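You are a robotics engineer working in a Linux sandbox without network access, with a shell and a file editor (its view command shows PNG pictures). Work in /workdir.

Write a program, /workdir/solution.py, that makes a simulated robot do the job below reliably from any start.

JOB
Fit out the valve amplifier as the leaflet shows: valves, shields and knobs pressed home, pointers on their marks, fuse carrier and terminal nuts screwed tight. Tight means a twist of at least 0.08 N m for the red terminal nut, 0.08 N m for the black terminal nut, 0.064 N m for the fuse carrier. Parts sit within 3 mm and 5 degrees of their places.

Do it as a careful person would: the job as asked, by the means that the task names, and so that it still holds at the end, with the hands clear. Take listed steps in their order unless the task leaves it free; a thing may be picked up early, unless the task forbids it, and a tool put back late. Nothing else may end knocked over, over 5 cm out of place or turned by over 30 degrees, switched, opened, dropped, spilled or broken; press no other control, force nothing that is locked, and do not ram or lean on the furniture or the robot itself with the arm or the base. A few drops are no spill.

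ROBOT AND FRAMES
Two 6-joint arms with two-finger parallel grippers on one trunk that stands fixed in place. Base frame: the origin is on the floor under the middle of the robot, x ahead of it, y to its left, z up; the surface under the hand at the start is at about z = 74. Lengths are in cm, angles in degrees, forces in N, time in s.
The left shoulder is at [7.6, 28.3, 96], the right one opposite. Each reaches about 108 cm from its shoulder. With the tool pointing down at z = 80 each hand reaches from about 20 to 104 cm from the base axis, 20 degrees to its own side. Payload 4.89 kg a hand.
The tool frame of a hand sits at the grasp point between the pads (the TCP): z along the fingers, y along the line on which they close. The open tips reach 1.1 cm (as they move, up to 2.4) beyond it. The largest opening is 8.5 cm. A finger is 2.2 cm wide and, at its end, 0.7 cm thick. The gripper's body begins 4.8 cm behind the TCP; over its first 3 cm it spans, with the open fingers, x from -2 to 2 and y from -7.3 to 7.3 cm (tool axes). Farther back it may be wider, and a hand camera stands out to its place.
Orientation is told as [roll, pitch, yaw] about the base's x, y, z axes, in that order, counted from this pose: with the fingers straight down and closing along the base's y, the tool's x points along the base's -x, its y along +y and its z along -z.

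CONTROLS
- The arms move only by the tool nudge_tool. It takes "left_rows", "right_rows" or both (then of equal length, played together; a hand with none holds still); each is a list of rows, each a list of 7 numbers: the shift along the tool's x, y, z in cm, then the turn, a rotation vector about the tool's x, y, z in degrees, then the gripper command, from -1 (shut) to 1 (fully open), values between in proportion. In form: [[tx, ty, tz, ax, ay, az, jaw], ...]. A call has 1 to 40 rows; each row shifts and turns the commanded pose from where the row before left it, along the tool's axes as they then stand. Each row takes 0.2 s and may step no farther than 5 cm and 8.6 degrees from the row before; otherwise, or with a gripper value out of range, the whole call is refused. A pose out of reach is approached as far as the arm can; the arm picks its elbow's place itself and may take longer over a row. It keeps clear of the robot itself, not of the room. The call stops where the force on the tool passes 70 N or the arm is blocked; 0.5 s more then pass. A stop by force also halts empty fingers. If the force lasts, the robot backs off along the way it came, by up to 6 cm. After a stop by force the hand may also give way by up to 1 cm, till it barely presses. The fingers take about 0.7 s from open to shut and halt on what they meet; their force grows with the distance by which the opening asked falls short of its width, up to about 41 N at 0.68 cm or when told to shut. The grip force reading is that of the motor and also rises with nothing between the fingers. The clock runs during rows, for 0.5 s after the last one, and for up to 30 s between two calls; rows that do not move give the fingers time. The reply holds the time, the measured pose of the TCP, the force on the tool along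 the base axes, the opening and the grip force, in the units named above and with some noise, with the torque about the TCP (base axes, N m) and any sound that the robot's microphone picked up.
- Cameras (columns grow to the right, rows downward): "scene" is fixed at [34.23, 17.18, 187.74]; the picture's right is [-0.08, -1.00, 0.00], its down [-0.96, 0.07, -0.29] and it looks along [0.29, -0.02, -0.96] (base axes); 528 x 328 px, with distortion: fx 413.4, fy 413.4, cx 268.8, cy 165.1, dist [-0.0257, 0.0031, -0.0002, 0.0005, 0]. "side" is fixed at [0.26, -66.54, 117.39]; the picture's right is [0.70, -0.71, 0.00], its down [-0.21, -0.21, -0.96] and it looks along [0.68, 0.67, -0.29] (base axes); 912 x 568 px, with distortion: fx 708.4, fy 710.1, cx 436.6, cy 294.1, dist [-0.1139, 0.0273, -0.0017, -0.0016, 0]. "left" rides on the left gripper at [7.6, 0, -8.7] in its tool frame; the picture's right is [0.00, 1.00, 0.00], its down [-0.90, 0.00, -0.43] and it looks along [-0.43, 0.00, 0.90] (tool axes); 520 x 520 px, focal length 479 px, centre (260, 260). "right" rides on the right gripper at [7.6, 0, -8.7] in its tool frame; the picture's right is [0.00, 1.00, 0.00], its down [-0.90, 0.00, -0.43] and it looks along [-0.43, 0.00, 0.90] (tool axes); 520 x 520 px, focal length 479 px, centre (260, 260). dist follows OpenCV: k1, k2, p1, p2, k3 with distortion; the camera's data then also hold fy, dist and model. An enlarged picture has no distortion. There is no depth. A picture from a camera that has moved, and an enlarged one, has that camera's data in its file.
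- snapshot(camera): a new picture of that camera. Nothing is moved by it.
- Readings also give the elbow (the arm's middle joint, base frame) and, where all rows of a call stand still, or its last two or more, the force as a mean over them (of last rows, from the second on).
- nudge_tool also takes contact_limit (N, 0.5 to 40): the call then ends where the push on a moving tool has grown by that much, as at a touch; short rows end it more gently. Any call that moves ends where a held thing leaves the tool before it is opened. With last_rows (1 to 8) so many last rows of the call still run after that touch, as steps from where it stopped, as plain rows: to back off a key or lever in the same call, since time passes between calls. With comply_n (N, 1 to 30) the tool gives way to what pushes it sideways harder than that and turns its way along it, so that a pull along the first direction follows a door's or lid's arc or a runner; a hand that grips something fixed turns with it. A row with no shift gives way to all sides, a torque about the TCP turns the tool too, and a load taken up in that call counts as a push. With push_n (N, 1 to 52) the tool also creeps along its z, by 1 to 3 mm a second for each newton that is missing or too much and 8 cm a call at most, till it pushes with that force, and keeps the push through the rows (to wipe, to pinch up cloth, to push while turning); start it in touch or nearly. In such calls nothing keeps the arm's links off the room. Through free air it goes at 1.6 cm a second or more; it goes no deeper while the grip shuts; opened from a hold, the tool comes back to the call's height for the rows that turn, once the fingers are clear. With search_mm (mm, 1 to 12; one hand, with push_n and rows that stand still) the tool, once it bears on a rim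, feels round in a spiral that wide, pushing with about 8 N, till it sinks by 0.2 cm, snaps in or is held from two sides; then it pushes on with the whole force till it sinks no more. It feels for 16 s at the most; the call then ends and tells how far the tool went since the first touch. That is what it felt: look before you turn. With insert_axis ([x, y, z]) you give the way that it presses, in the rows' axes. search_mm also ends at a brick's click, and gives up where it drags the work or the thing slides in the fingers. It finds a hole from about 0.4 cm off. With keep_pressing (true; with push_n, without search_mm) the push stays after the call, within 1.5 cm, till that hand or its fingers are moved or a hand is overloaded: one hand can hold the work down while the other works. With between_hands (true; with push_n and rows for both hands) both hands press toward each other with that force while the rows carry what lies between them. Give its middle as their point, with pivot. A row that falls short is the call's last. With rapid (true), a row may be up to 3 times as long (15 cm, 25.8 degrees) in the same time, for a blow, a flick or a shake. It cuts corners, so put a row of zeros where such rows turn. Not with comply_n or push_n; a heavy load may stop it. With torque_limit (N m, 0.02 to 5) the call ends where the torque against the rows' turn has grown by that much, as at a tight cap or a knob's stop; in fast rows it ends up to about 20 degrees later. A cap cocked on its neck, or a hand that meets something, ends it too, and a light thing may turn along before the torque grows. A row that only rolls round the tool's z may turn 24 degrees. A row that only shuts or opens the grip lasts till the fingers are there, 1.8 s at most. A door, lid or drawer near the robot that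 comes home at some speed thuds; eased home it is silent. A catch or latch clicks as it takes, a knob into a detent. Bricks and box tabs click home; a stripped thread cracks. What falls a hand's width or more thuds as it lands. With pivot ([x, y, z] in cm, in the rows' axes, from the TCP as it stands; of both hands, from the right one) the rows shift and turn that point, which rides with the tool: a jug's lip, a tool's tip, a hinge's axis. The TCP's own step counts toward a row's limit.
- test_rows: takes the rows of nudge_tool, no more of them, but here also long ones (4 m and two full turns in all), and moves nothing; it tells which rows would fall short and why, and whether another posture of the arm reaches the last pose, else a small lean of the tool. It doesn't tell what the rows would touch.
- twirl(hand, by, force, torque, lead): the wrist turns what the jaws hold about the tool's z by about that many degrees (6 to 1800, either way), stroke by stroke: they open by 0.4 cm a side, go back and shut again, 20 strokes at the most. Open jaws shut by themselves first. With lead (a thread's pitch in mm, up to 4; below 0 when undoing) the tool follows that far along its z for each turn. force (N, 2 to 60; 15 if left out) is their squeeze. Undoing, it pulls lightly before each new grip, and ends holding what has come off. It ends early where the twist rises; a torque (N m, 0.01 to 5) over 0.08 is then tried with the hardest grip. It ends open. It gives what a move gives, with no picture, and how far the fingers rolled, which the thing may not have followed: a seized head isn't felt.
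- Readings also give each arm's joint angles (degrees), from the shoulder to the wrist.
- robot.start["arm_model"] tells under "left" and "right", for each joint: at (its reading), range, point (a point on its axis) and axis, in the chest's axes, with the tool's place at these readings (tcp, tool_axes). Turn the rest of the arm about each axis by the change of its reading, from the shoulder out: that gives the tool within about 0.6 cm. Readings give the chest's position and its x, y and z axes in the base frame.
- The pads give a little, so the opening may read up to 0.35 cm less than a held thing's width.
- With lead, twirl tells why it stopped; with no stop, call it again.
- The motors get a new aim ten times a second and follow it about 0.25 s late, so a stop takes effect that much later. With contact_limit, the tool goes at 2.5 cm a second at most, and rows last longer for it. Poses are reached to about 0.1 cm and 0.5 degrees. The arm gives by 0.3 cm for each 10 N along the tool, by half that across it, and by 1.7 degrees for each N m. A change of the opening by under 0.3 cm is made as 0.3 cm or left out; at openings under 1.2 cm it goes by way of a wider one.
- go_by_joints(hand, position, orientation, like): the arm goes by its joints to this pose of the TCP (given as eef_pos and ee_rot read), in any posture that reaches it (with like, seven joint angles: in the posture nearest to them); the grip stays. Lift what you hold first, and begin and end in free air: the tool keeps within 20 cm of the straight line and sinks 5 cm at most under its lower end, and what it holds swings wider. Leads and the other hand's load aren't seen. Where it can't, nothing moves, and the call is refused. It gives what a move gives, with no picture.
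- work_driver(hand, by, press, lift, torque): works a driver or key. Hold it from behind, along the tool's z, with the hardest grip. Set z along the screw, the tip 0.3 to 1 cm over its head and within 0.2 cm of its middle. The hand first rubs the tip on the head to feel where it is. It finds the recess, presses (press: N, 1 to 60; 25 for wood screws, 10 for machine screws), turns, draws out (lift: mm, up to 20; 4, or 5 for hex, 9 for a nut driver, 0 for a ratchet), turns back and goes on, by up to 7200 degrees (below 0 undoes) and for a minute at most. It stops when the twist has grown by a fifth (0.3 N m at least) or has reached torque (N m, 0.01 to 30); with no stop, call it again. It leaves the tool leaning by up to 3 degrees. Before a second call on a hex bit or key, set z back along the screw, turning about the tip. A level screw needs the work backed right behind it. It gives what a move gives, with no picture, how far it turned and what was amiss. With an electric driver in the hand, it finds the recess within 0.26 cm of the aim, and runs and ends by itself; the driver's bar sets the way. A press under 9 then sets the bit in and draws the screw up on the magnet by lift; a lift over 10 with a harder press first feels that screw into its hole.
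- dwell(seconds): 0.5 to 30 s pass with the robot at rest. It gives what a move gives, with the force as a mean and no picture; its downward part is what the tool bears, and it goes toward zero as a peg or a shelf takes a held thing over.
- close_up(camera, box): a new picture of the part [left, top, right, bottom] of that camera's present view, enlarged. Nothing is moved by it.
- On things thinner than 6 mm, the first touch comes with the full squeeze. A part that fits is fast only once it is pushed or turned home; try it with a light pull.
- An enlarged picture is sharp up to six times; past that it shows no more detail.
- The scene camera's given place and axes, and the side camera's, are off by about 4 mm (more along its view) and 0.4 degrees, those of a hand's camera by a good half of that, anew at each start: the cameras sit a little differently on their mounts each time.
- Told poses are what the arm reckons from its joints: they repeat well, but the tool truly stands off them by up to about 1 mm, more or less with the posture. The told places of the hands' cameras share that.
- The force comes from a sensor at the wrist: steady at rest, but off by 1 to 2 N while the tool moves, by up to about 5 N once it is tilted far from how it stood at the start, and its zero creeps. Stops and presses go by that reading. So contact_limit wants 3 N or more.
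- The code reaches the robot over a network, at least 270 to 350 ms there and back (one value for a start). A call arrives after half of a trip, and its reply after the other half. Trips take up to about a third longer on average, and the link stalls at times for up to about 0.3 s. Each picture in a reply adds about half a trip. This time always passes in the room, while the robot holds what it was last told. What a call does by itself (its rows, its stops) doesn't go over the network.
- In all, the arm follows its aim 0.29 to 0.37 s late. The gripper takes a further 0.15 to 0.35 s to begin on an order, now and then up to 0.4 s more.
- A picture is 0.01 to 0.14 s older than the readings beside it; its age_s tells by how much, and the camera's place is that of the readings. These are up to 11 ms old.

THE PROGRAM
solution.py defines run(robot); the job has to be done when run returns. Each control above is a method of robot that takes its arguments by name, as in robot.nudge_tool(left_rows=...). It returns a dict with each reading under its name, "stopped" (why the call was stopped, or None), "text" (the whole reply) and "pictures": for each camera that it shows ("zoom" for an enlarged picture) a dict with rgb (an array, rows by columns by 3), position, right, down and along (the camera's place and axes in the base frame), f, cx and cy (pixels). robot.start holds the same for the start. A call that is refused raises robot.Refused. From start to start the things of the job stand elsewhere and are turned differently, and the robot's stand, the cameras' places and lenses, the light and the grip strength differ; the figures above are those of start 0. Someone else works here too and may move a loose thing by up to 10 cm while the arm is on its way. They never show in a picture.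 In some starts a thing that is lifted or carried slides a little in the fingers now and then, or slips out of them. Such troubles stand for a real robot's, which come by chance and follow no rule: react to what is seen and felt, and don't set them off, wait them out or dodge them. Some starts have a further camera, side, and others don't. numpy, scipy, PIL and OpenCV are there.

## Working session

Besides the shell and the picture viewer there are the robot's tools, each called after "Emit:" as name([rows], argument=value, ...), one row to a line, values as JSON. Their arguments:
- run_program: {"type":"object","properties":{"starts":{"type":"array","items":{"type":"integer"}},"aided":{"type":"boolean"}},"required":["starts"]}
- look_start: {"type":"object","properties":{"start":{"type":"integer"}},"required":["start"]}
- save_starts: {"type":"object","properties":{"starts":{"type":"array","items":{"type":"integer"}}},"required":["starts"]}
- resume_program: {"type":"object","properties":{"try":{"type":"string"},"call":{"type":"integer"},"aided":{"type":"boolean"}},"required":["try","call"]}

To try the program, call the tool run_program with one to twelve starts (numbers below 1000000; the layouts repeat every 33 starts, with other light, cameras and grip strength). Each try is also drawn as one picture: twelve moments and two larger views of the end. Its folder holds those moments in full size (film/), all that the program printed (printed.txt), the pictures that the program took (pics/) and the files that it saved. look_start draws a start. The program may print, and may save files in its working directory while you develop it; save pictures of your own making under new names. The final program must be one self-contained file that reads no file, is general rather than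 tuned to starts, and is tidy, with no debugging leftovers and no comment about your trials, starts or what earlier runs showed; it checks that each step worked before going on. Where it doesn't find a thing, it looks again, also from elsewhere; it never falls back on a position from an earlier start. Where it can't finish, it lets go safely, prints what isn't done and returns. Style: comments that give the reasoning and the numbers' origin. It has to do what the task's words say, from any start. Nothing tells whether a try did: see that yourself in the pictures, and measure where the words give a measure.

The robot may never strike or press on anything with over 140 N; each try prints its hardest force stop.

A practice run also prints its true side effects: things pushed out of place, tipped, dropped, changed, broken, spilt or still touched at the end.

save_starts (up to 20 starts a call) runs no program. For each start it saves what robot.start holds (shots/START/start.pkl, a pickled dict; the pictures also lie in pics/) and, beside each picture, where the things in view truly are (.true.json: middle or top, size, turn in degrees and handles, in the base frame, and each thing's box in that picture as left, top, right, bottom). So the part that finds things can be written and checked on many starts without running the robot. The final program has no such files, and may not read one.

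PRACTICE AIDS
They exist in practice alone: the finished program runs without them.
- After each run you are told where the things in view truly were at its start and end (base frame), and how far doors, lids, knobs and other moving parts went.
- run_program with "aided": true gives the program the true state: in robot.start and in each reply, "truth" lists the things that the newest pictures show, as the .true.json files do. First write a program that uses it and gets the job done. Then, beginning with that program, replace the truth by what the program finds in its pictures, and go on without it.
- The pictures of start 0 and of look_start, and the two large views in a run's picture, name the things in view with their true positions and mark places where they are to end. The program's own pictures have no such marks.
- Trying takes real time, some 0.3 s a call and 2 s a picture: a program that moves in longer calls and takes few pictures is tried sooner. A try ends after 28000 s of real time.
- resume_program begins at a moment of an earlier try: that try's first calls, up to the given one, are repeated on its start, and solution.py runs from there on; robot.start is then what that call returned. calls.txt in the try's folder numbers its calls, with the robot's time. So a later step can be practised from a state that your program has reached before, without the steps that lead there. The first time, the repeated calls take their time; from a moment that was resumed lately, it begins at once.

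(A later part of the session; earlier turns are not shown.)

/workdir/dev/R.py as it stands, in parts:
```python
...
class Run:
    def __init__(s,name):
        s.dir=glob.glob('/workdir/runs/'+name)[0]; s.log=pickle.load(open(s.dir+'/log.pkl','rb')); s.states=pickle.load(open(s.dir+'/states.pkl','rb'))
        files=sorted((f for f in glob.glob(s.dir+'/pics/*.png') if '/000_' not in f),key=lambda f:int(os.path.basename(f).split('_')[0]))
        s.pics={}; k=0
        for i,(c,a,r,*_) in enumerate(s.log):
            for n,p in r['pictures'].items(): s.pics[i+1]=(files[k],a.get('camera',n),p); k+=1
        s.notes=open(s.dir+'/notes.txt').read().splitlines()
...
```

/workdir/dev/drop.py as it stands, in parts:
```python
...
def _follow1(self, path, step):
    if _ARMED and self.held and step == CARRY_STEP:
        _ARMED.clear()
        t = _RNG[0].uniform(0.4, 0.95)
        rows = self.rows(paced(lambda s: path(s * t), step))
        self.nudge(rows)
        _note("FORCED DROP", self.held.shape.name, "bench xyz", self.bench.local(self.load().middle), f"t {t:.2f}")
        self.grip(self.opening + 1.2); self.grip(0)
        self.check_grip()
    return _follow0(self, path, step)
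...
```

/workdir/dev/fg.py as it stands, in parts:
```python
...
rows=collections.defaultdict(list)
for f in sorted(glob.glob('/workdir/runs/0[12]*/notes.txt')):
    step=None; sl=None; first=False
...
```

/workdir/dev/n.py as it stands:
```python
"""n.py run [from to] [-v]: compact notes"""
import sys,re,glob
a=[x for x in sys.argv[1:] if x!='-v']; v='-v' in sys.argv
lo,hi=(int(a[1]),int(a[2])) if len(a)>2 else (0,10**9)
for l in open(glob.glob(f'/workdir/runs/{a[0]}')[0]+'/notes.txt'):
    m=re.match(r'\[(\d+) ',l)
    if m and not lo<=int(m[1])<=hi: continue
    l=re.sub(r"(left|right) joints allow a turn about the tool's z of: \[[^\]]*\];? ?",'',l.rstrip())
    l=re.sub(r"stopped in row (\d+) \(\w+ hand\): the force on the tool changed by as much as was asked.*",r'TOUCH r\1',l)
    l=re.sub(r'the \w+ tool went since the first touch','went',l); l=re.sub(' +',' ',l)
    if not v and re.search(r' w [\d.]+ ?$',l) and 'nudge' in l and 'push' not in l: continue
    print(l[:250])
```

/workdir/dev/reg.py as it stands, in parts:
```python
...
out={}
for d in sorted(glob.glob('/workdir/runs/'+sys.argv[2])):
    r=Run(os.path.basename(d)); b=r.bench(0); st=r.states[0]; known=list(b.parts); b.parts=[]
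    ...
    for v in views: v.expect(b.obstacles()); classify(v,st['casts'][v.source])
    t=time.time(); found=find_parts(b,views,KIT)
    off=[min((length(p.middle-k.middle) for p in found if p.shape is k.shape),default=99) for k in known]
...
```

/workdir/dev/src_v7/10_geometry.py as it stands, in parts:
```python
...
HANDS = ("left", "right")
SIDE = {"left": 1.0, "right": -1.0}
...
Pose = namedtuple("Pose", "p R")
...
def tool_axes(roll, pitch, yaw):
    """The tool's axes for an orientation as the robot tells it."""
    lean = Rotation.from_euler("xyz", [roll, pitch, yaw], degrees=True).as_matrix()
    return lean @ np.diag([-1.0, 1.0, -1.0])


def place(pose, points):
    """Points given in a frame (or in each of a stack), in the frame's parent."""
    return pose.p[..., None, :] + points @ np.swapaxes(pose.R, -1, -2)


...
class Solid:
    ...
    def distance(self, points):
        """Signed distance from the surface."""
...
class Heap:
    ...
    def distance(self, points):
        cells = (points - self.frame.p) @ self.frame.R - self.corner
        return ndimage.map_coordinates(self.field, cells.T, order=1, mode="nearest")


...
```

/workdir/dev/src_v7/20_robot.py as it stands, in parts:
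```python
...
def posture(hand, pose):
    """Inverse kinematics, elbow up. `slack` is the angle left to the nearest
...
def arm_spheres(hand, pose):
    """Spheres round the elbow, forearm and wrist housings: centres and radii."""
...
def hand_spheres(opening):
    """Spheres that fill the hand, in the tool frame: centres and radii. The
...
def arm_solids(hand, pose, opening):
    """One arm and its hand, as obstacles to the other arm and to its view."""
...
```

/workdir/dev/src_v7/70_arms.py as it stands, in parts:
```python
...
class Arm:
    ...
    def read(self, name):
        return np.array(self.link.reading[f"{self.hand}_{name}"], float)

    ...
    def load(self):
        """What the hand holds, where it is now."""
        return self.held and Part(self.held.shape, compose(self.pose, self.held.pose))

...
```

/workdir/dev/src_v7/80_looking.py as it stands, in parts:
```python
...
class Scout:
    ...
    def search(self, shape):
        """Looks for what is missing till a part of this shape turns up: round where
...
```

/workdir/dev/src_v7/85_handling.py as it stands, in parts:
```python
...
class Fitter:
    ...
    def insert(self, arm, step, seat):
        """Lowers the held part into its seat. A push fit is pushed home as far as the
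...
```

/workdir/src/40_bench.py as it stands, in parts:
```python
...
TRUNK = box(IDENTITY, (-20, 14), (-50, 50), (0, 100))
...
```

Emit:
run_program(starts=[2,3,7,13,20,23,26,30], aided=true)

```text
start 2: the program ran to its end; ended at 2089 s after 625 calls; force stops 0; side effects: none; picture: runs/027_start2/film.png
truly, at the start (base frame, cm): rectifier valve middle [93.5, 19.5, 80.2], turned 25.0 degrees; power valve middle [93.4, 26.7, 76.4], turned -151.0 degrees; power valve middle [89.0, 11.0, 79.9], turned -90.0 degrees; power valve middle [87.8, -49.1, 76.4], turned 137.0 degrees; power valve middle [80.1, -55.6, 75.9], turned 132.0 degrees; small valve middle [79.0, 21.5, 79.0], turned -90.0 degrees; valve shield middle [64.8, 12.6, 76.2], turned -6.0 degrees; small valve middle [79.0, -37.0, 79.0], turned -90.0 degrees; valve shield middle [89.5, -54.4, 75.9], turned -33.0 degrees; pointer knob middle [56.6, -34.7, 74.9], turned 13.0 degrees; pointer knob middle [65.0, -36.2, 75.7], turned 149.0 degrees; pointer knob middle [70.3, -47.8, 75.7], turned 37.0 degrees; red terminal nut middle [68.2, 6.0, 75.5], turned -105.0 degrees; black terminal nut middle [66.9, -2.3, 75.5], turned 48.0 degrees; fuse carrier middle [73.4, 22.6, 75.7], turned 119.0 degrees; duster middle [77.7, -64.2, 75.6], its own corners [[90.3, -56.3, 74.0], [81.9, -62.3, 74.1], [71.4, -70.9, 74.1], [83.9, -67.9, 75.8]], 27% lying open
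truly, at the end (base frame, cm): rectifier valve middle [82.2, 1.0, 85.6], turned 26.0 degrees; power valve middle [82.2, -11.8, 84.9], turned -51.0 degrees; power valve middle [82.2, -5.8, 84.9], turned -45.0 degrees; power valve middle [82.2, -17.8, 84.9], turned -79.0 degrees; power valve middle [82.2, -23.8, 84.9], turned 111.0 degrees; small valve middle [76.3, -3.2, 82.9], turned -88.0 degrees; valve shield middle [76.2, -3.2, 83.1], turned -176.0 degrees; small valve middle [76.2, -8.6, 82.9], turned -91.0 degrees; valve shield middle [76.2, -8.6, 83.1], turned -176.0 degrees; pointer knob middle [76.4, -14.4, 81.2], turned -89.0 degrees; pointer knob middle [76.4, -19.8, 81.2], turned -90.0 degrees; pointer knob middle [76.4, -25.2, 81.2], turned -92.0 degrees; red terminal nut middle [89.8, -19.0, 81.6], turned -104.0 degrees; black terminal nut middle [89.8, -25.0, 81.6], turned 24.0 degrees; fuse carrier middle [76.2, 2.2, 81.9], turned -7.0 degrees; yellow patch plug middle [44.7, 55.9, 74.7], turned -90.0 degrees
The amplifier is fitted out.

start 3: the program ran to its end; ended at 1527 s after 426 calls; force stops 0; side effects: none; picture: runs/027_start3/film.png
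truly, at the start (base frame, cm): rectifier valve middle [89.2, 30.0, 75.9], turned -17.0 degrees; power valve middle [84.7, 40.6, 76.3], turned 152.0 degrees; power valve middle [79.0, 26.0, 79.9], turned -90.0 degrees; power valve middle [86.6, -22.6, 76.0], turned -117.0 degrees; power valve middle [81.7, -34.5, 76.4], turned -89.0 degrees; small valve middle [69.0, 36.5, 79.0], turned -90.0 degrees; valve shield middle [53.1, 29.1, 76.2], turned 80.0 degrees; small valve middle [69.0, -22.0, 79.0], turned -90.0 degrees; valve shield middle [72.0, -31.0, 76.2], turned -124.0 degrees; pointer knob middle [50.4, -14.5, 74.9], turned 75.0 degrees; pointer knob middle [56.1, -7.3, 75.7], turned 173.0 degrees; pointer knob middle [63.5, -34.7, 75.7], turned 112.0 degrees; red terminal nut middle [62.4, 27.8, 75.5], turned -172.0 degrees; black terminal nut middle [53.6, 12.0, 75.5], turned -30.0 degrees; fuse carrier middle [70.9, 40.0, 75.7], turned -120.0 degrees; amplifier chassis middle [73.0, 3.0, 80.5], turned -90.0 degrees
truly, at the end (base frame, cm): rectifier valve middle [72.3, 16.0, 85.6], turned -69.0 degrees; power valve middle [71.6, 12.9, 81.6], turned 81.0 degrees; power valve middle [72.2, 9.2, 84.9], turned -35.0 degrees; power valve middle [86.8, -22.6, 76.0], turned -122.0 degrees; power valve middle [81.8, -34.6, 76.4], turned -89.0 degrees; small valve middle [66.3, 11.8, 82.9], turned -91.0 degrees; valve shield middle [66.2, 11.8, 83.1], turned 56.0 degrees; small valve middle [66.2, 6.4, 82.9], turned -90.0 degrees; valve shield middle [66.2, 6.4, 83.1], turned -61.0 degrees; pointer knob middle [66.4, -4.8, 81.2], turned -91.0 degrees; pointer knob middle [66.4, 0.6, 81.2], turned -92.0 degrees; pointer knob middle [66.4, -10.2, 81.2],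 turned -90.0 degrees; red terminal nut middle [79.8, -4.0, 81.6], turned -168.0 degrees; black terminal nut middle [79.8, -10.0, 81.6], turned -66.0 degrees; fuse carrier middle [66.2, 17.2, 81.9], turned 49.0 degrees; yellow patch plug middle [34.7, 70.9, 74.7], turned -90.0 degrees
The amplifier is fitted out.

start 7: the program ran to its end; ended at 1915 s after 564 calls; force stops 0; side effects: none; picture: runs/027_start7/film.png
truly, at the start (base frame, cm): rectifier valve middle [95.4, 35.4, 76.2], turned 152.0 degrees; power valve middle [95.6, 17.3, 76.2], turned -89.0 degrees; power valve middle [93.9, 25.3, 79.6], turned 26.0 degrees; power valve middle [97.8, -40.9, 75.6], turned -16.0 degrees; power valve middle [79.4, -36.3, 76.4], turned 175.0 degrees; small valve middle [79.0, 26.5, 79.0], turned -90.0 degrees; valve shield middle [70.8, 20.0, 76.2], turned 11.0 degrees; small valve middle [79.0, -32.0, 79.0], turned -90.0 degrees; valve shield middle [91.3, -44.6, 76.2], turned 96.0 degrees; pointer knob middle [67.7, -7.2, 75.7], turned -97.0 degrees; pointer knob middle [62.6, -26.1, 75.7], turned 29.0 degrees; pointer knob middle [71.6, -46.4, 75.7], turned -167.0 degrees; red terminal nut middle [68.2, 10.3, 75.5], turned 88.0 degrees; black terminal nut middle [58.0, 6.0, 74.7], turned -73.0 degrees; fuse carrier middle [58.8, 30.2, 74.9], turned -109.0 degrees; amplifier chassis middle [83.0, -7.0, 80.5], turned -90.0 degrees
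truly, at the end (base frame, cm): rectifier valve middle [82.2, 6.0, 85.5], turned -114.0 degrees; power valve middle [82.2, -6.8, 85.0], turned 149.0 degrees; power valve middle [82.2, -0.8, 84.9], turned 72.0 degrees; power valve middle [82.2, -18.8, 85.0], turned -72.0 degrees; power valve middle [82.2, -12.8, 84.9], turned -34.0 degrees; small valve middle [76.2, 1.8, 82.9], turned -90.0 degrees; valve shield middle [76.2, 1.8, 83.1], turned 168.0 degrees; small valve middle [76.2, -3.6, 82.9], turned -90.0 degrees; valve shield middle [76.2, -3.6, 83.1], turned -102.0 degrees; pointer knob middle [76.4, -9.4, 81.2], turned -90.0 degrees; pointer knob middle [76.4, -14.8, 81.2], turned -90.0 degrees; pointer knob middle [76.4, -20.2, 81.2], turned -93.0 degrees; red terminal nut middle [89.8, -14.0, 81.6], turned -43.0 degrees; black terminal nut middle [89.8, -20.0, 81.6], turned -138.0 degrees; fuse carrier middle [76.2, 7.2, 81.9], turned -159.0 degrees; yellow patch plug middle [44.7, 60.9, 74.7], turned -90.0 degrees
The amplifier is fitted out.

start 13: the program ran to its end; ended at 2273 s after 696 calls; force stops 0; side effects: none; picture: runs/027_start13/film.png
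truly, at the start (base frame, cm): rectifier valve middle [91.8, 36.6, 75.9], turned 79.0 degrees; power valve middle [94.1, 27.6, 76.4], turned 147.0 degrees; power valve middle [89.0, 16.0, 79.9], turned -90.0 degrees; power valve middle [82.9, -45.9, 76.4], turned -111.0 degrees; power valve middle [102.0, -50.2, 75.6], turned -62.0 degrees; small valve middle [79.0, 26.5, 79.0], turned -90.0 degrees; valve shield middle [69.4, 5.9, 76.2], turned 1.0 degrees; small valve middle [79.0, -32.0, 79.0], turned -90.0 degrees; valve shield middle [76.0, -51.0, 75.4], turned -84.0 degrees; pointer knob middle [66.2, -24.0, 75.7], turned -76.0 degrees; pointer knob middle [62.7, -35.9, 75.7], turned -19.0 degrees; pointer knob middle [65.2, -43.1, 75.7], turned 34.0 degrees; red terminal nut middle [54.4, 4.1, 74.7], turned -27.0 degrees; black terminal nut middle [55.0, 11.1, 74.7], turned 148.0 degrees; fuse carrier middle [82.3, 33.0, 75.7], turned -111.0 degrees; green work board middle [79.0, -7.0, 75.5], turned -90.0 degrees
truly, at the end (base frame, cm): rectifier valve middle [82.2, 6.0, 85.5], turned 45.0 degrees; power valve middle [82.2, -6.8, 85.0], turned -12.0 degrees; power valve middle [82.2, -0.8, 84.9], turned -45.0 degrees; power valve middle [82.2, -12.8, 85.0], turned 155.0 degrees; power valve middle [82.2, -18.8, 84.9], turned 119.0 degrees; small valve middle [76.2, 1.8, 82.9], turned -90.0 degrees; valve shield middle [76.2, 1.8, 83.1], turned 84.0 degrees; small valve middle [78.9, -15.1, 81.0], turned -6.0 degrees; valve shield middle [76.2, -3.6, 83.1], turned -80.0 degrees; pointer knob middle [76.4, -9.4, 81.2], turned -90.0 degrees; pointer knob middle [76.4, -14.8, 81.2], turned -90.0 degrees; pointer knob middle [76.4, -20.2, 81.2], turned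 -91.0 degrees; red terminal nut middle [89.8, -14.1, 81.6], turned -100.0 degrees; black terminal nut middle [89.8, -20.1, 81.6], turned 23.0 degrees; fuse carrier middle [76.2, 7.2, 81.9], turned 154.0 degrees; yellow patch plug middle [44.7, 60.9, 74.7], turned -90.0 degrees
The amplifier is fitted out.

start 20: the program ran to its end; ended at 2002 s after 707 calls; force stops 0; side effects: none; picture: runs/027_start20/film.png
truly, at the start (base frame, cm): rectifier valve middle [84.1, 21.3, 75.9], turned -44.0 degrees; power valve middle [81.8, 32.0, 76.1], turned 18.0 degrees; power valve middle [83.3, 45.7, 75.6], turned -139.0 degrees; power valve middle [78.8, -26.6, 76.4], turned 168.0 degrees; power valve middle [62.2, -40.3, 76.4], turned 49.0 degrees; small valve middle [64.0, 31.5, 79.0], turned -90.0 degrees; valve shield middle [59.0, 23.5, 76.2], turned -46.0 degrees; small valve middle [64.0, -27.0, 79.0], turned -90.0 degrees; valve shield middle [70.8, -41.3, 76.2], turned -51.0 degrees; pointer knob middle [53.5, -14.5, 75.7], turned 94.0 degrees; pointer knob middle [51.2, -8.4, 75.7], turned 104.0 degrees; pointer knob middle [56.7, -33.7, 75.7], turned 64.0 degrees; red terminal nut middle [55.4, 10.6, 75.5], turned -73.0 degrees; black terminal nut middle [39.2, 5.4, 74.7], turned -6.0 degrees; fuse carrier middle [55.5, 36.0, 75.7], turned -15.0 degrees; teal recital t-shirt middle [58.9, 54.0, 77.5], its own corners (two of the hem, then the upper outer ends) [[50.8, 54.5, 74.2], [58.4, 56.3, 74.1], [60.5, 44.1, 74.1], [52.8, 61.3, 74.3]], the middle of its top edge [68.1, 48.7, 74.2], 17% lying open
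truly, at the end (base frame, cm): rectifier valve middle [67.2, 11.0, 85.6], turned -73.0 degrees; power valve middle [40.4, 0.9, 75.6], turned 102.0 degrees; power valve middle [67.2, 4.2, 85.0], turned 55.0 degrees; power valve middle [78.9, -26.6, 76.4], turned 168.0 degrees; power valve middle [62.2, -40.3, 76.4], turned 49.0 degrees; small valve middle [61.2, 6.8, 82.9], turned -75.0 degrees; valve shield middle [61.2, 6.8, 83.1], turned 117.0 degrees; small valve middle [61.3, 1.4, 82.9], turned -90.0 degrees; valve shield middle [61.2, 1.4, 83.1], turned -92.0 degrees; pointer knob middle [61.4, -9.8, 81.2], turned -89.0 degrees; pointer knob middle [61.4, -4.4, 81.2], turned -91.0 degrees; pointer knob middle [61.4, -15.2, 81.2], turned -90.0 degrees; red terminal nut middle [70.7, 1.8, 80.9], turned 90.0 degrees; black terminal nut middle [74.8, -15.0, 81.6], turned -75.0 degrees; fuse carrier middle [61.2, 12.2, 81.9], turned -114.0 degrees; yellow patch plug middle [29.7, 65.9, 74.7], turned -90.0 degrees
The amplifier is fitted out.

start 23: the program ran to its end; ended at 1890 s after 546 calls; force stops 0; side effects: none; picture: runs/027_start23/film.png
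truly, at the start (base frame, cm): rectifier valve middle [96.6, 37.4, 76.5], turned -57.0 degrees; power valve middle [94.8, 51.9, 75.6], turned 63.0 degrees; power valve middle [88.9, 45.0, 79.9], turned 102.0 degrees; power valve middle [92.2, -29.0, 76.4], turned 109.0 degrees; power valve middle [84.0, -17.4, 76.4], turned -167.0 degrees; small valve middle [79.0, 41.5, 79.0], turned -90.0 degrees; valve shield middle [73.6, 38.8, 76.2], turned 28.0 degrees; small valve middle [79.0, -17.0, 79.0], turned -90.0 degrees; valve shield middle [82.3, -25.2, 76.2], turned -24.0 degrees; pointer knob middle [61.2, 4.7, 75.3], turned 71.0 degrees; pointer knob middle [61.1, -9.0, 75.2], turned 106.0 degrees; pointer knob middle [51.4, -22.6, 74.9], turned 147.0 degrees; red terminal nut middle [60.3, 26.7, 74.7], turned 0.0 degrees; black terminal nut middle [56.3, 17.0, 74.7], turned 88.0 degrees; fuse carrier middle [63.9, 42.8, 75.7], turned -103.0 degrees; teal recital t-shirt middle [73.9, 64.0, 77.5], its own corners (two of the hem, then the upper outer ends) [[65.8, 64.5, 74.2], [73.4, 66.3, 74.1], [75.5, 54.1, 74.1], [67.9, 71.3, 74.3]], the middle of its top edge [83.1, 58.7, 74.2], 17% lying open
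truly, at the end (base frame, cm): rectifier valve middle [82.2, 21.0, 85.5], turned 14.0 degrees; power valve middle [82.2, 8.2, 84.9], turned -169.0 degrees; power valve middle [82.2, 14.2, 84.9], turned 147.0 degrees; power valve middle [82.2, -3.8, 84.9], turned -140.0 degrees; power valve middle [82.2, 2.2, 84.9], turned -77.0 degrees; small valve middle [76.3, 16.8, 82.9], turned -90.0 degrees; valve shield middle [76.2, 16.8, 83.1], turned -176.0 degrees; small valve middle [76.3, 11.4, 82.9], turned -90.0 degrees; valve shield middle [76.2, 11.4, 83.1], turned 102.0 degrees; pointer knob middle [76.4, 5.6, 81.2], turned -90.0 degrees; pointer knob middle [76.4, 0.2, 81.2], turned -91.0 degrees; pointer knob middle [76.4, -5.2, 81.2], turned -90.0 degrees; red terminal nut middle [89.8, 1.0, 81.6], turned -25.0 degrees; black terminal nut middle [89.8, -5.0, 81.6], turned -91.0 degrees; fuse carrier middle [76.2, 22.2, 81.9], turned 138.0 degrees; yellow patch plug middle [44.7, 75.9, 74.7], turned -90.0 degrees
The amplifier is fitted out.

start 26: the program ran to its end; ended at 2031 s after 619 calls; force stops 0; side effects: none; picture: runs/027_start26/film.png
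truly, at the start (base frame, cm): rectifier valve middle [87.9, 22.1, 75.9], turned -172.0 degrees; power valve middle [80.6, 41.9, 75.6], turned -116.0 degrees; power valve middle [74.0, 16.0, 79.9], turned -90.0 degrees; power valve middle [79.4, -32.4, 76.4], turned 172.0 degrees; power valve middle [65.8, -47.4, 76.2], turned 37.0 degrees; small valve middle [64.0, 26.5, 79.0], turned -90.0 degrees; valve shield middle [51.7, 24.3, 76.2], turned -34.0 degrees; small valve middle [64.0, -32.0, 79.0], turned -90.0 degrees; valve shield middle [73.8, -45.1, 76.2], turned 95.0 degrees; pointer knob middle [41.7, -27.9, 74.9], turned -87.0 degrees; pointer knob middle [49.4, -22.1, 75.7], turned 90.0 degrees; pointer knob middle [50.2, -40.7, 75.7], turned 129.0 degrees; red terminal nut middle [39.7, 1.7, 74.7], turned -104.0 degrees; black terminal nut middle [49.1, 12.4, 75.5], turned 0.0 degrees; fuse carrier middle [63.1, 32.4, 75.7], turned -45.0 degrees; amplifier chassis middle [68.0, -7.0, 80.5], turned -90.0 degrees
truly, at the end (base frame, cm): rectifier valve middle [67.2, 6.0, 85.5], turned 159.0 degrees; power valve middle [67.2, -6.8, 85.0], turned -151.0 degrees; power valve middle [67.2, -0.8, 85.0], turned 95.0 degrees; power valve middle [67.2, -12.8, 85.0], turned -174.0 degrees; power valve middle [67.2, -18.8, 85.0], turned -80.0 degrees; small valve middle [61.2, 1.8, 82.9], turned -90.0 degrees; valve shield middle [61.2, 1.8, 83.1], turned 169.0 degrees; small valve middle [61.2, -3.6, 82.9], turned -90.0 degrees; valve shield middle [61.2, -3.6, 83.1], turned 26.0 degrees; pointer knob middle [61.4, -14.8, 81.2], turned -93.0 degrees; pointer knob middle [61.4, -9.4, 81.2], turned -89.0 degrees; pointer knob middle [61.4, -20.2, 81.2],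 turned -91.0 degrees; red terminal nut middle [74.8, -14.0, 81.6], turned 172.0 degrees; black terminal nut middle [74.8, -20.0, 81.6], turned -114.0 degrees; fuse carrier middle [61.2, 7.2, 81.9], turned -129.0 degrees; yellow patch plug middle [29.7, 60.9, 74.7], turned -90.0 degrees
The amplifier is fitted out.

start 30: the program ran to its end; ended at 2013 s after 606 calls; force stops 0; side effects: none; picture: runs/027_start30/film.png
truly, at the start (base frame, cm): rectifier valve middle [68.5, 28.9, 76.7], turned 10.0 degrees; power valve middle [74.0, 35.0, 79.9], turned -90.0 degrees; power valve middle [87.6, 28.6, 75.6], turned 143.0 degrees; power valve middle [74.1, -46.0, 75.6], turned 96.0 degrees; power valve middle [76.9, -49.8, 75.6], turned 82.0 degrees; small valve middle [64.0, 31.5, 79.0], turned -90.0 degrees; valve shield middle [35.9, 13.3, 75.4], turned 60.0 degrees; small valve middle [64.0, -27.0, 79.0], turned -90.0 degrees; valve shield middle [61.7, -34.4, 76.2], turned 30.0 degrees; pointer knob middle [42.9, -21.8, 74.9], turned -142.0 degrees; pointer knob middle [51.0, -6.1, 75.7], turned -37.0 degrees; pointer knob middle [37.9, -31.5, 74.9], turned 124.0 degrees; red terminal nut middle [56.3, 22.3, 75.5], turned -180.0 degrees; black terminal nut middle [44.8, 12.2, 74.9], turned 95.0 degrees; fuse carrier middle [50.6, 34.9, 75.7], turned -27.0 degrees; duster middle [62.7, -54.3, 75.5], its own corners [[75.5, -47.0, 74.3], [66.7, -52.2, 74.0], [56.4, -60.9, 74.1], [68.9, -58.0, 75.7]], 28% lying open
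truly, at the end (base frame, cm): rectifier valve middle [67.2, 11.1, 85.5], turned 120.0 degrees; power valve middle [67.2, 4.3, 84.9], turned -165.0 degrees; power valve middle [67.2, -1.7, 84.9], turned -79.0 degrees; power valve middle [67.2, -7.7, 85.0], turned 75.0 degrees; power valve middle [67.2, -13.7, 84.9], turned -12.0 degrees; small valve middle [61.2, 6.9, 82.9], turned -89.0 degrees; valve shield middle [61.2, 6.9, 83.1], turned -165.0 degrees; small valve middle [65.0, -9.6, 81.0], turned -126.0 degrees; valve shield middle [61.2, 1.5, 83.1], turned -157.0 degrees; pointer knob middle [61.4, -9.7, 81.2], turned -90.0 degrees; pointer knob middle [61.4, -4.3, 81.2], turned -91.0 degrees; pointer knob middle [61.4, -15.1, 81.2], turned -90.0 degrees; red terminal nut middle [74.8, -8.9, 81.6], turned 9.0 degrees; black terminal nut middle [74.8, -14.9, 81.6], turned -153.0 degrees; fuse carrier middle [61.2, 12.3, 81.9], turned -160.0 degrees; yellow patch plug middle [29.7, 65.9, 74.7], turned -90.0 degrees
The amplifier is fitted out.
```

```bash
cd /workdir/dev; cat > dr.py <<'E'
"""dr.py batch: forced drops, and how they ended"""
import sys,glob,re
for d in sorted(glob.glob('/workdir/runs/'+sys.argv[1]+'*')):
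    print(d[-8:]); N=open(d+'/notes.txt').read().splitlines(); cur=None
    def flush():
        if cur: print('  ',cur[0],'|',cur[1],'| calls',cur[3]-cur[2],'|',cur[4])
    for l in N:
        m=re.match(r'\[(\d+) t\d+\] (.*)',l)
        if not m: continue
        c,t=int(m[1]),m[2]
        if t.startswith(('==','end')): 
            if cur: cur[3]=c
            flush(); cur=None
        elif 'FORCED' in t: flush(); cur=[f'{c} '+re.sub(r' +',' ',t[12:].replace('bench xyz','')),'',c,c,{}]
        elif cur:
            cur[3]=c
            if t.startswith('find_parts'): cur[1]+=' '+'/'.join(t.split()[1:4:2]) if cur[1].count('/')<6 else ''
            if 'TROUBLE' in t and 'slipped' not in t or 'SKIP' in t or 'way_out' in t or 'DRAG' in t:
                k=re.sub(r'TROUBLE |the |\[.*','',t).strip()[:42]; cur[4][k]=cur[4].get(k,0)+1
E
python dr.py 027
```

```text
_start13
   50 red terminal nut [-3.56 2.99 16.87] t 0.62 |  1/1 | calls 32 | {}
   204 pointer knob [-10.45 -8.84 10.9 ] t 0.66 |  1/1 1/1 | calls 100 | {}
   340 small valve [-4.22 -6.62 16.6 ] t 0.63 |  0/1 8/8 1/1 1/1 | calls 63 | {"left camera can't get near enough to look": 14, 'SKIPPED': 1}
   621 power valve [ 1.59 -18.81 14.25] t 0.56 |  1/1 | calls 45 | {}
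7_start2
   69 black terminal nut [ 2.55 -6.6 11.41] t 0.78 |  1/1 | calls 77 | {}
   174 fuse carrier [-15.13 17.21 9.52] t 0.52 |  1/1 | calls 54 | {}
   301 small valve [-6.07 10.52 17.1 ] t 0.83 |  0/1 9/9 | calls 104 | {'small valve is no longer where it was': 1}
   442 valve shield [-6.58 8.85 21.78] t 0.94 |  | calls 14 | {}
_start20
   51 red terminal nut [ 1.59 0.79 17.35] t 0.60 |  1/1 1/1 1/1 1/1 1/1 1/1 | calls 242 | {'way_out None': 12, 'no hand can get at red terminal nut': 13, 'red terminal nut is nowhere to be seen': 1, 'SKIPPED': 1}
   359 pointer knob [ -6.32 -19.99 11.28] t 0.71 |  1/1 | calls 30 | {}
   451 small valve [-4.73 16.82 17.09] t 0.66 |  1/1 | calls 33 | {}
   585 rectifier valve [ 0.47 14.45 24.57] t 0.80 |  1/1 | calls 35 | {}
_start23
   174 pointer knob [-17.31 -9.89 8.76] t 0.56 |  1/1 | calls 28 | {}
   313 valve shield [ 4.54 -14.68 17.36] t 0.54 |  1/1 | calls 55 | {}
   465 power valve [ 2.45 -9.51 18.47] t 0.77 |  1/1 | calls 30 | {}
   508 power valve [ 7.45 -27.06 13.11] t 0.44 |  1/1 | calls 29 | {}
_start26
   49 red terminal nut [ 3.32 -6.13 12.13] t 0.85 |  1/1 | calls 30 | {}
   306 valve shield [ 9.49 -13.78 17.39] t 0.59 |  1/1 | calls 54 | {'way_out None': 1, 'no hand can get at valve shield': 1}
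   425 power valve [ 4.8 19.03 27.38] t 0.43 |  0/1 4/4 | calls 68 | {}
   568 power valve [ 3.05 -28.78 15.52] t 0.57 |  1/1 | calls 43 | {}
7_start3
   275 valve shield [-4.55 -0.18 15.95] t 0.89 |  1/1 0/1 1/1 1/1 | calls 76 | {}
   386 power valve [-1.9 11.15 25.36] t 0.70 |  1/1 | calls 30 | {}
_start30
   49 red terminal nut [ 6.64 -4.51 16.71] t 0.89 |  1/1 | calls 31 | {}
   91 black terminal nut [-11.64 8.29 14. ] t 0.41 |  1/1 | calls 62 | {}
   285 small valve [ -1.7 -11.74 13. ] t 0.51 |  1/1 1/1 1/1 1/1 1/1 | calls 48 | {'way_out None': 1, 'no hand can get at small valve': 1, "left camera can't get near enough to look": 13, 'SKIPPED': 1}
   482 power valve [ -2.64 -19.96 11.36] t 0.42 |  1/1 | calls 44 | {}
7_start7
   71 black terminal nut [-1.32 -1.83 11.46] t 0.69 |  1/1 | calls 37 | {}
   306 valve shield [-25.92 6.33 15.01] t 0.43 |  1/1 | calls 39 | {}
   375 rectifier valve [-14.02 7.29 21.31] t 0.56 |  1/1 | calls 45 | {'hand met something on its way to rectifier': 1}
   469 power valve [-10.66 3.4 22.58] t 0.60 |  1/1 | calls 29 | {}
```

```bash
cd /workdir; s(){ python dev/n.py $1 $2 $3 | grep -v "nudge\|confirm\|side \|in_hand" | cut -c1-170 | uniq -f2 | head -$4; echo; }; s 027_start13 340 405 16; s 027_start30 285 335 18; s 027_start20 51 80 8; s 027_start20 618 707 14; s 027_start3 386 426 12
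```

```text
[340 t1297] FORCED DROP small valve bench xyz [-4.22 -6.62 16.6 ] t 0.63
[342 t1301] TROUBLE the small valve has slipped out of the fingers
[348 t1314] find_parts 0 of 1
[386 t1395] find_parts 8 of 8
[391 t1432] measured(2) 0.29 small valve [96.33 8.62 75.27] ax[-0. 1. -0.02] moved 0.53 mark 0.50
[393 t1440] measured(3) 0.25 small valve [96.18 8.75 75.11] ax[-0.11 0.99 -0.1 ] moved 0.75 mark 0.50
[395 t1448] measured(4) 0.24 small valve [96.32 8.19 75.67] ax[-0.96 -0.27 -0.01] moved 0.39 mark 0.50
[395 t1448] find_parts 1 of 1 small valve [94.41 8.89 77.41] ax[ 0.04 0.03 -1. ]
[399 t1460] measured(2) 0.33 small valve [93.89 7.89 74.98] ax[-0.02 1. -0.04] moved 2.67 mark 0.50
[401 t1463] measured(3) 0.30 small valve [94. 8.32 75.35] ax[0. 1. 0.05] moved 2.18 mark 0.50
[403 t1473] measured(4) 0.29 small valve [93.94 8.2 75.17] ax[0.01 1. 0.08] moved 2.39 mark 0.50
[403 t1473] find_parts 1 of 1 small valve [93.98 6.34 75.31] ax[0.03 0.99 0.14]
[403 t1473] TROUBLE the left camera can't get near enough to look
[403 t1473] SKIPPED
[403 t1473] == 8 valve shield -> left preamp socket

[285 t1146] FORCED DROP small valve bench xyz [ -1.7 -11.74 13. ] t 0.51
[287 t1150] TROUBLE the small valve has slipped out of the fingers
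[294 t1168] find_parts 1 of 1 small valve [ 79.42 -17.63 75.98] ax[0.11 0.98 0.18]
[298 t1177] measured(2) 0.27 small valve [ 79.25 -17.01 75.48] ax[ 0.04 -0.99 0.15] moved 0.82 mark 0.50
[300 t1181] measured(3) 0.30 small valve [ 79.27 -17.25 75.54] ax[-0.01 1. -0.01] moved 0.60 mark 0.50
[302 t1186] measured(4) 0.27 small valve [ 79.26 -17.22 75.47] ax[-0.05 0.99 -0.16] moved 0.67 mark 0.50
[302 t1186] find_parts 1 of 1 small valve [79.31 -6.91 75.69] ax[0.04 1. 0.07]
[306 t1201] measured(2) 0.28 small valve [79.3 -6.63 75.36] ax[ 0.08 -0.99 0.14] moved 0.43 mark 0.50
[308 t1204] measured(3) 0.28 small valve [79.36 -6.99 75.48] ax[-0. 1. 0.] moved 0.23 mark 0.50
[310 t1210] measured(4) 0.28 small valve [79.37 -6.99 75.48] ax[-0. 1. -0.01] moved 0.24 mark 0.50
[310 t1210] find_parts 1 of 1 small valve [81.67 3.42 74.8 ] ax[ 0. 1. -0.02]
[315 t1226] measured(2) 0.32 small valve [81.68 3.45 74.87] ax[ 0.04 0.99 -0.15] moved 0.07 mark 0.50
[317 t1229] measured(3) 0.34 small valve [81.64 3.62 75.06] ax[ 0.01 -1. -0.02] moved 0.33 mark 0.50
[319 t1231] measured(4) 0.34 small valve [81.64 3.64 75.02] ax[ 0.01 -1. -0.05] moved 0.32 mark 0.50
[319 t1231] plan None straight False
[319 t1231] way_out None
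[319 t1231] in_the_way None
[319 t1231] TROUBLE no hand can get at the small valve

[51 t129] FORCED DROP red terminal nut bench xyz [ 1.59 0.79 17.35] t 0.60
[53 t132] TROUBLE the red terminal nut has slipped out of the fingers
[60 t150] find_parts 1 of 1 red terminal nut [70.75 1.74 80.89] ax[-0.04 -0.18 0.98]
[65 t165] measured(2) 0.34 red terminal nut [70.79 1.7 80.69] ax[-0.05 -0.21 0.98] moved 0.20 mark 0.50
[67 t169] measured(3) 0.34 red terminal nut [70.79 1.7 80.69] ax[-0.05 -0.21 0.98] moved 0.20 mark 0.50
[69 t175] measured(4) 0.30 red terminal nut [70.69 1.85 81.05] ax[ 0.17 -0.97 -0.16] moved 0.20 mark 0.50
[69 t175] find_parts 1 of 1 red terminal nut [70.81 1.47 80.73] ax[0. 0.99 0.17]
[73 t185] measured(2) 0.38 red terminal nut [70.78 1.71 80.85] ax[ 0. -0.93 0.36] moved 0.27 mark 0.50

[620 t1825] on_seat(1) [0.03 0.01 0.03] tilt [-0.1 0.4] yaw -0.0 edges 0.70 bare 0.17
[620 t1825] == 11 power valve -> power socket 1
[626 t1837] measured(2) 0.60 power valve [83.26 45.56 75.66] ax[ 0.69 -0.73 -0.03] moved 0.36 mark 0.50
[626 t1837] plan left slant 60 lean 32 cost 1.1 w 2.9/4.00 straight True
[630 t1850] take w 2.75 off 0.01 -0.00
[640 t1874] on_seat(1) [0.04 0.06 0.13] tilt [ 0.1 -0.6] yaw -0.0 edges 0.70 bare 0.11
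[640 t1874] == 12 power valve -> power socket 2
[645 t1886] measured(2) 0.63 power valve [81.82 31.83 76.24] ax[ 0.85 -0.5 -0.17] moved 0.11 mark 0.50
[645 t1886] plan left slant -90 lean 10 cost 0.3 w 2.9/4.00 straight False
[649 t1899] take w 2.89 off -0.01 -0.00
[659 t1930] TROUBLE the left arm fell short of where it was sent
[671 t1946] SKIPPED
[671 t1946] == 13 power valve -> power socket 3
[672 t1947] TROUBLE the left arm fell short of where it was sent

[386 t1410] FORCED DROP power valve bench xyz [-1.9 11.15 25.36] t 0.70
[388 t1413] TROUBLE the power valve has slipped out of the fingers
[394 t1424] find_parts 1 of 1 power valve [71.63 12.83 81.57] ax[-0.93 0.38 -0.03]
[398 t1433] measured(2) 0.52 power valve [79.05 25.83 80.03] ax[-0. 0. 1.] moved 0.07 mark 0.50
[398 t1433] plan left slant 0 lean 0 cost 0.0 w 2.9/4.00 straight True
[403 t1449] take w 2.88 off 0.02 -0.00
[416 t1481] on_seat(1) [0.01 0. 0. ] tilt [-0. -0.2] yaw -0.2 edges 0.70 bare 0.19
[416 t1481] == 12 power valve -> power socket 2
[417 t1484] TROUBLE the left camera can't get near enough to look
[417 t1484] SKIPPED
[417 t1484] == 13 power valve -> power socket 3
[417 t1484] TROUBLE the left camera can't get near enough to look
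```

```bash
cd /workdir; python dev/n.py 027_start20 645 664 -v | cut -c1-330; python - <<'E'
import sys; sys.path.insert(0,'/workdir/dev')
from R import *
r=Run('027_start20')
for k in range(652,661):
    c,a,x,*_=r.log[k]
    if 'left_eef_pos' in x: print(k+1,c,len(a.get('left_rows',[])),x['left_eef_pos'],x['left_ee_rot'],x['left_joint angles'],x['left_grip_width'],x['left_ft_force'],x['right_eef_pos'])
print(r.log[658][2]['text'][-700:])
E
```

```text
[645 t1886] measured(2) 0.63 power valve [81.82 31.83 76.24] ax[ 0.85 -0.5 -0.17] moved 0.11 mark 0.50
[645 t1886] plan left slant -90 lean 10 cost 0.3 w 2.9/4.00 straight False
[647 t1892] confirm [ 0.01 0.01 -0.01] 0.3 merit 0.62
[648 t1897] . nudge l [82.44 31.51 77.48] F [ 0.7 -0.4 -0.1] w 4.05
[649 t1899] take w 2.89 off -0.01 -0.00
[653 t1917] . nudge l [40.77 1.05 77.72] F [ 1. 0.2 -0.8] w 2.83
[654 t1920] . nudge l [40.78 1.03 77.07] F [ 1.3 -0.3 -0.2] w 2.83 TOUCH r9
[659 t1930] . nudge l [35.96 -5.04 80.99] F [-0.6 -2. -1.9] w 8.53 left hand out of reach, approached as far as the arm can: row 15 (row 15: the arm would meet the other arm; short by 0.9 cm and 4.0 degrees)
[659 t1930] TROUBLE the left arm fell short of where it was sent
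[660 t1932] . nudge l [35.95 -5.02 80.99] F [ 0. -2. -2.] w 8.53 left hand out of reach, approached as far as the arm can: row 1 (row 1: the arm would meet the other arm; short by 0.3 cm and 2.0 degrees)
[660 t1932] TROUBLE the left arm fell short of where it was sent
[661 t1933] . nudge l [35.96 -5.02 80.99] F [-0.5 -2.2 -2.2] w 8.53 left hand out of reach, approached as far as the arm can: row 1 (row 1: the arm would meet the other arm; short by 0.4 cm and 2.0 degrees)
[661 t1933] TROUBLE the left arm fell short of where it was sent
[662 t1934] . nudge l [35.96 -5.02 80.99] F [-0.5 -2.2 -2.2] w 8.53 left hand out of reach, approached as far as the arm can: row 1 (row 1: the arm would meet the other arm; short by 0.4 cm and 2.0 degrees)
[662 t1934] TROUBLE the left arm fell short of where it was sent
[663 t1935] . nudge l [35.96 -5.02 80.99] F [-0.2 -2.3 -2. ] w 8.53 left hand out of reach, approached as far as the arm can: row 1 (row 1: the arm would meet the other arm; short by 0.4 cm and 2.0 degrees)
[663 t1935] TROUBLE the left arm fell short of where it was sent
[664 t1937] . nudge l [35.96 -5.02 80.99] F [-0.6 -2.3 -2.3] w 8.53 left hand out of reach, approached as far as the arm can: row 1 (row 1: the arm would meet the other arm; short by 0.4 cm and 2.0 degrees)
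[664 t1937] TROUBLE the left arm fell short of where it was sent
653 nudge_tool 16 [40.77, 1.05, 77.72] [-0.1, 0.1, -157.7] [35.3, 27.0, 0.0, 117.5, 144.5, 90.1, -122.4] 2.83 [1.0, 0.2, -0.8] [32.98, -57.98, 103.88]
654 nudge_tool 10 [40.78, 1.03, 77.07] [-0.1, 0.1, -157.7] [35.3, 27.9, 0.0, 117.6, 145.4, 90.1, -122.4] 2.83 [1.3, -0.3, -0.2] [32.98, -57.98, 103.88]
655 nudge_tool 1 [40.78, 1.03, 77.07] [-0.1, 0.1, -157.7] [35.3, 27.9, 0.0, 117.6, 145.4, 90.1, -122.4] 4.0 [1.0, -0.4, -0.3] [32.98, -57.98, 103.88]
656 nudge_tool 6 [40.78, 1.04, 82.02] [-0.1, 0.1, -157.7] [35.3, 21.9, 0.0, 116.2, 138.1, 90.1, -122.4] 4.0 [0.5, -0.1, -0.4] [32.98, -57.98, 103.88]
657 nudge_tool 4 [42.51, 2.61, 85.8] [3.7, -7.1, -154.1] [29.0, 17.4, 0.0, 115.4, 131.7, 82.1, -124.9] 4.0 [0.5, -0.6, -1.1] [32.99, -57.98, 103.88]
659 nudge_tool 17 [35.96, -5.04, 80.99] [32.2, 56.2, -76.8] [61.2, 47.8, 0.0, 81.2, 80.5, 134.6, -12.1] 8.53 [-0.6, -2.0, -1.9] [32.97, -57.99, 103.88]
660 nudge_tool 4 [35.95, -5.02, 80.99] [32.7, 56.2, -76.8] [61.3, 47.7, 0.0, 81.5, 80.7, 135.0, -12.1] 8.53 [0.0, -2.0, -2.0] [32.98, -57.98, 103.88]
661 nudge_tool 4 [35.96, -5.02, 80.99] [32.6, 56.2, -76.8] [61.3, 47.7, 0.0, 81.5, 80.7, 134.9, -12.1] 8.53 [-0.5, -2.2, -2.2] [32.98, -57.98, 103.88]
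asp_force: 0.1
left_joint angles: [61.2, 47.8, 0.0, 81.2, 80.5, 134.6, -12.1]
left_elbow: [20.5, 14.1, 124.59]
left hand out of reach, approached as far as the arm can: row 15 (row 15: the arm would meet the other arm; short by 0.9 cm and 4.0 degrees)
right_eef_pos: [32.97, -57.99, 103.88]
right_ee_rot: [-0.2, -0.5, 0.0]
right_ft_force: [0.1, 0.4, -0.2]
right_torque: [-0.04, 0.0, -0.02]
right_grip_width: 0.0
right_grasp_force: 30.5
right_joint angles: [-56.2, -29.2, 0.0, 126.7, 97.9, 89.7, -56.2]
right_elbow: [-5.01, -24.39, 133.1]
left joints allow a turn about the tool's z of: [160.0, -180.0]
chest position: [0.01, 0.01, 96.0]
chest axes: [[1.0, 0.0, 0.0], [0.0, 1.0, 0.0], [0.0, 0.0, 1.0]]
```

```bash
cd /workdir/dev; cat > sa.py <<'E'
from R import *
def P(x,h): return Pose(np.array(x[h+'_eef_pos']),tool_axes(*x[h+'_ee_rot']))
def gaps(x,h):
    o=HANDS[1-HANDS.index(h)]; a,b=P(x,h),P(x,o)
    c,r=hand_spheres(8.5); ac,ar=arm_spheres(h,a); C=np.vstack([place(a,c),ac]); Rr=np.append(r,ar)
    g=np.array([(s.distance(C)-Rr) for s in arm_solids(o,b,8.5)[:7]]); i,j=np.unravel_index(g.argmin(),g.shape)
    return round(g.min(),1),int(i),int(j-len(c)),C[j],round((TRUNK.distance(C)-Rr).min(),1)
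import collections
for d in sorted(glob.glob('/workdir/runs/0[12]*')):
    try: L=pickle.load(open(d+'/log.pkl','rb'))
    except Exception: continue
    seen=0
    for k,(c,a,x,*_) in enumerate(L):
        if 'would meet' in x['text'] and seen<1:
            seen+=1; h='left' if 'left_rows' in a else 'right'
            import re
            print(d[-12:],k+1,h,re.search('would meet[^;]*',x['text'])[0],gaps(x,h),x[h+'_joint angles'])
r=Run('027_start20'); x=r.log[658][2]; a=posture('left',P(x,'left')); print(a.elbow,a.wrist_1,a.wrist_2); b=posture('right',P(x,'right')); print(b.elbow,b.across)
# closest approaches that went through
best=[]
for d in sorted(glob.glob('/workdir/runs/02[3567]*')):
    L=pickle.load(open(d+'/log.pkl','rb'))
    for k,(c,a,x,*_) in enumerate(L):
        if c=='nudge_tool' and 'would meet' not in x['text']:
            h='left' if 'left_rows' in a else 'right'
            if x[h+'_joint angles'][0]*SIDE[h]>45: best.append((gaps(x,h)[:3],x[h+'_joint angles'][0]))
print(len(best),sorted(best)[:14])
E
python sa.py
```

```text
/015_start51 82 left would meet the robot's body (np.float64(56.2), 0, 0, array([ 33.33,  36.31, 128.05]), np.float64(25.3)) [11.8, 41.0, 0.0, 110.1, 160.0, 146.1, -116.5]
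/017_start67 348 right would meet the other arm (np.float64(4.9), 1, -65, array([ 56.96,  15.03, 110.27]), np.float64(19.1)) [42.1, 29.5, 0.0, 93.6, 162.8, 113.8, 69.2]
018_start118 250 right would meet the robot's body (np.float64(30.4), 0, 10, array([24.4 ,  1.39, 90.91]), np.float64(1.5)) [48.7, 52.7, 0.0, 120.3, 217.7, 135.2, -144.0]
025_start316 235 right would meet the robot's body (np.float64(30.4), 0, 10, array([24.4 ,  1.4 , 90.95]), np.float64(1.5)) [48.7, 52.6, 0.0, 120.3, 217.5, 135.3, -144.1]
/027_start20 659 left would meet the other arm (np.float64(12.1), 0, 10, array([ 26.57, -26.16,  93.32]), np.float64(4.6)) [61.2, 47.8, 0.0, 81.2, 80.5, 134.6, -12.1]
[ 21.17  14.4  124.54] [ 24.11 -18.76  99.88] [ 27.29 -24.55  92.38]
[ -5.55 -24.73 133.08] [-0.83 -0.56  0.  ]
1009 [((np.float64(4.2), 5, 10), 60.8), ((np.float64(4.3), 5, 10), 60.7), ((np.float64(5.7), 5, 10), 60.8), ((np.float64(5.9), 5, 10), 60.7), ((np.float64(9.3), 4, -89), 45.1), ((np.float64(11.5), 5, 10), 55.0), ((np.float64(11.7), 5, 10), 54.9), ((np.float64(12.4), 5, 10), 55.0), ((np.float64(12.4), 5, 10), 55.1), ((np.float64(13.1), 5, 10), 54.1), ((np.float64(13.6), 5, 10), 53.8), ((np.float64(14.6), 5, 10), 57.1), ((np.float64(14.7), 5, 10), 56.9), ((np.float64(14.8), 5, 10), 56.9)]
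```

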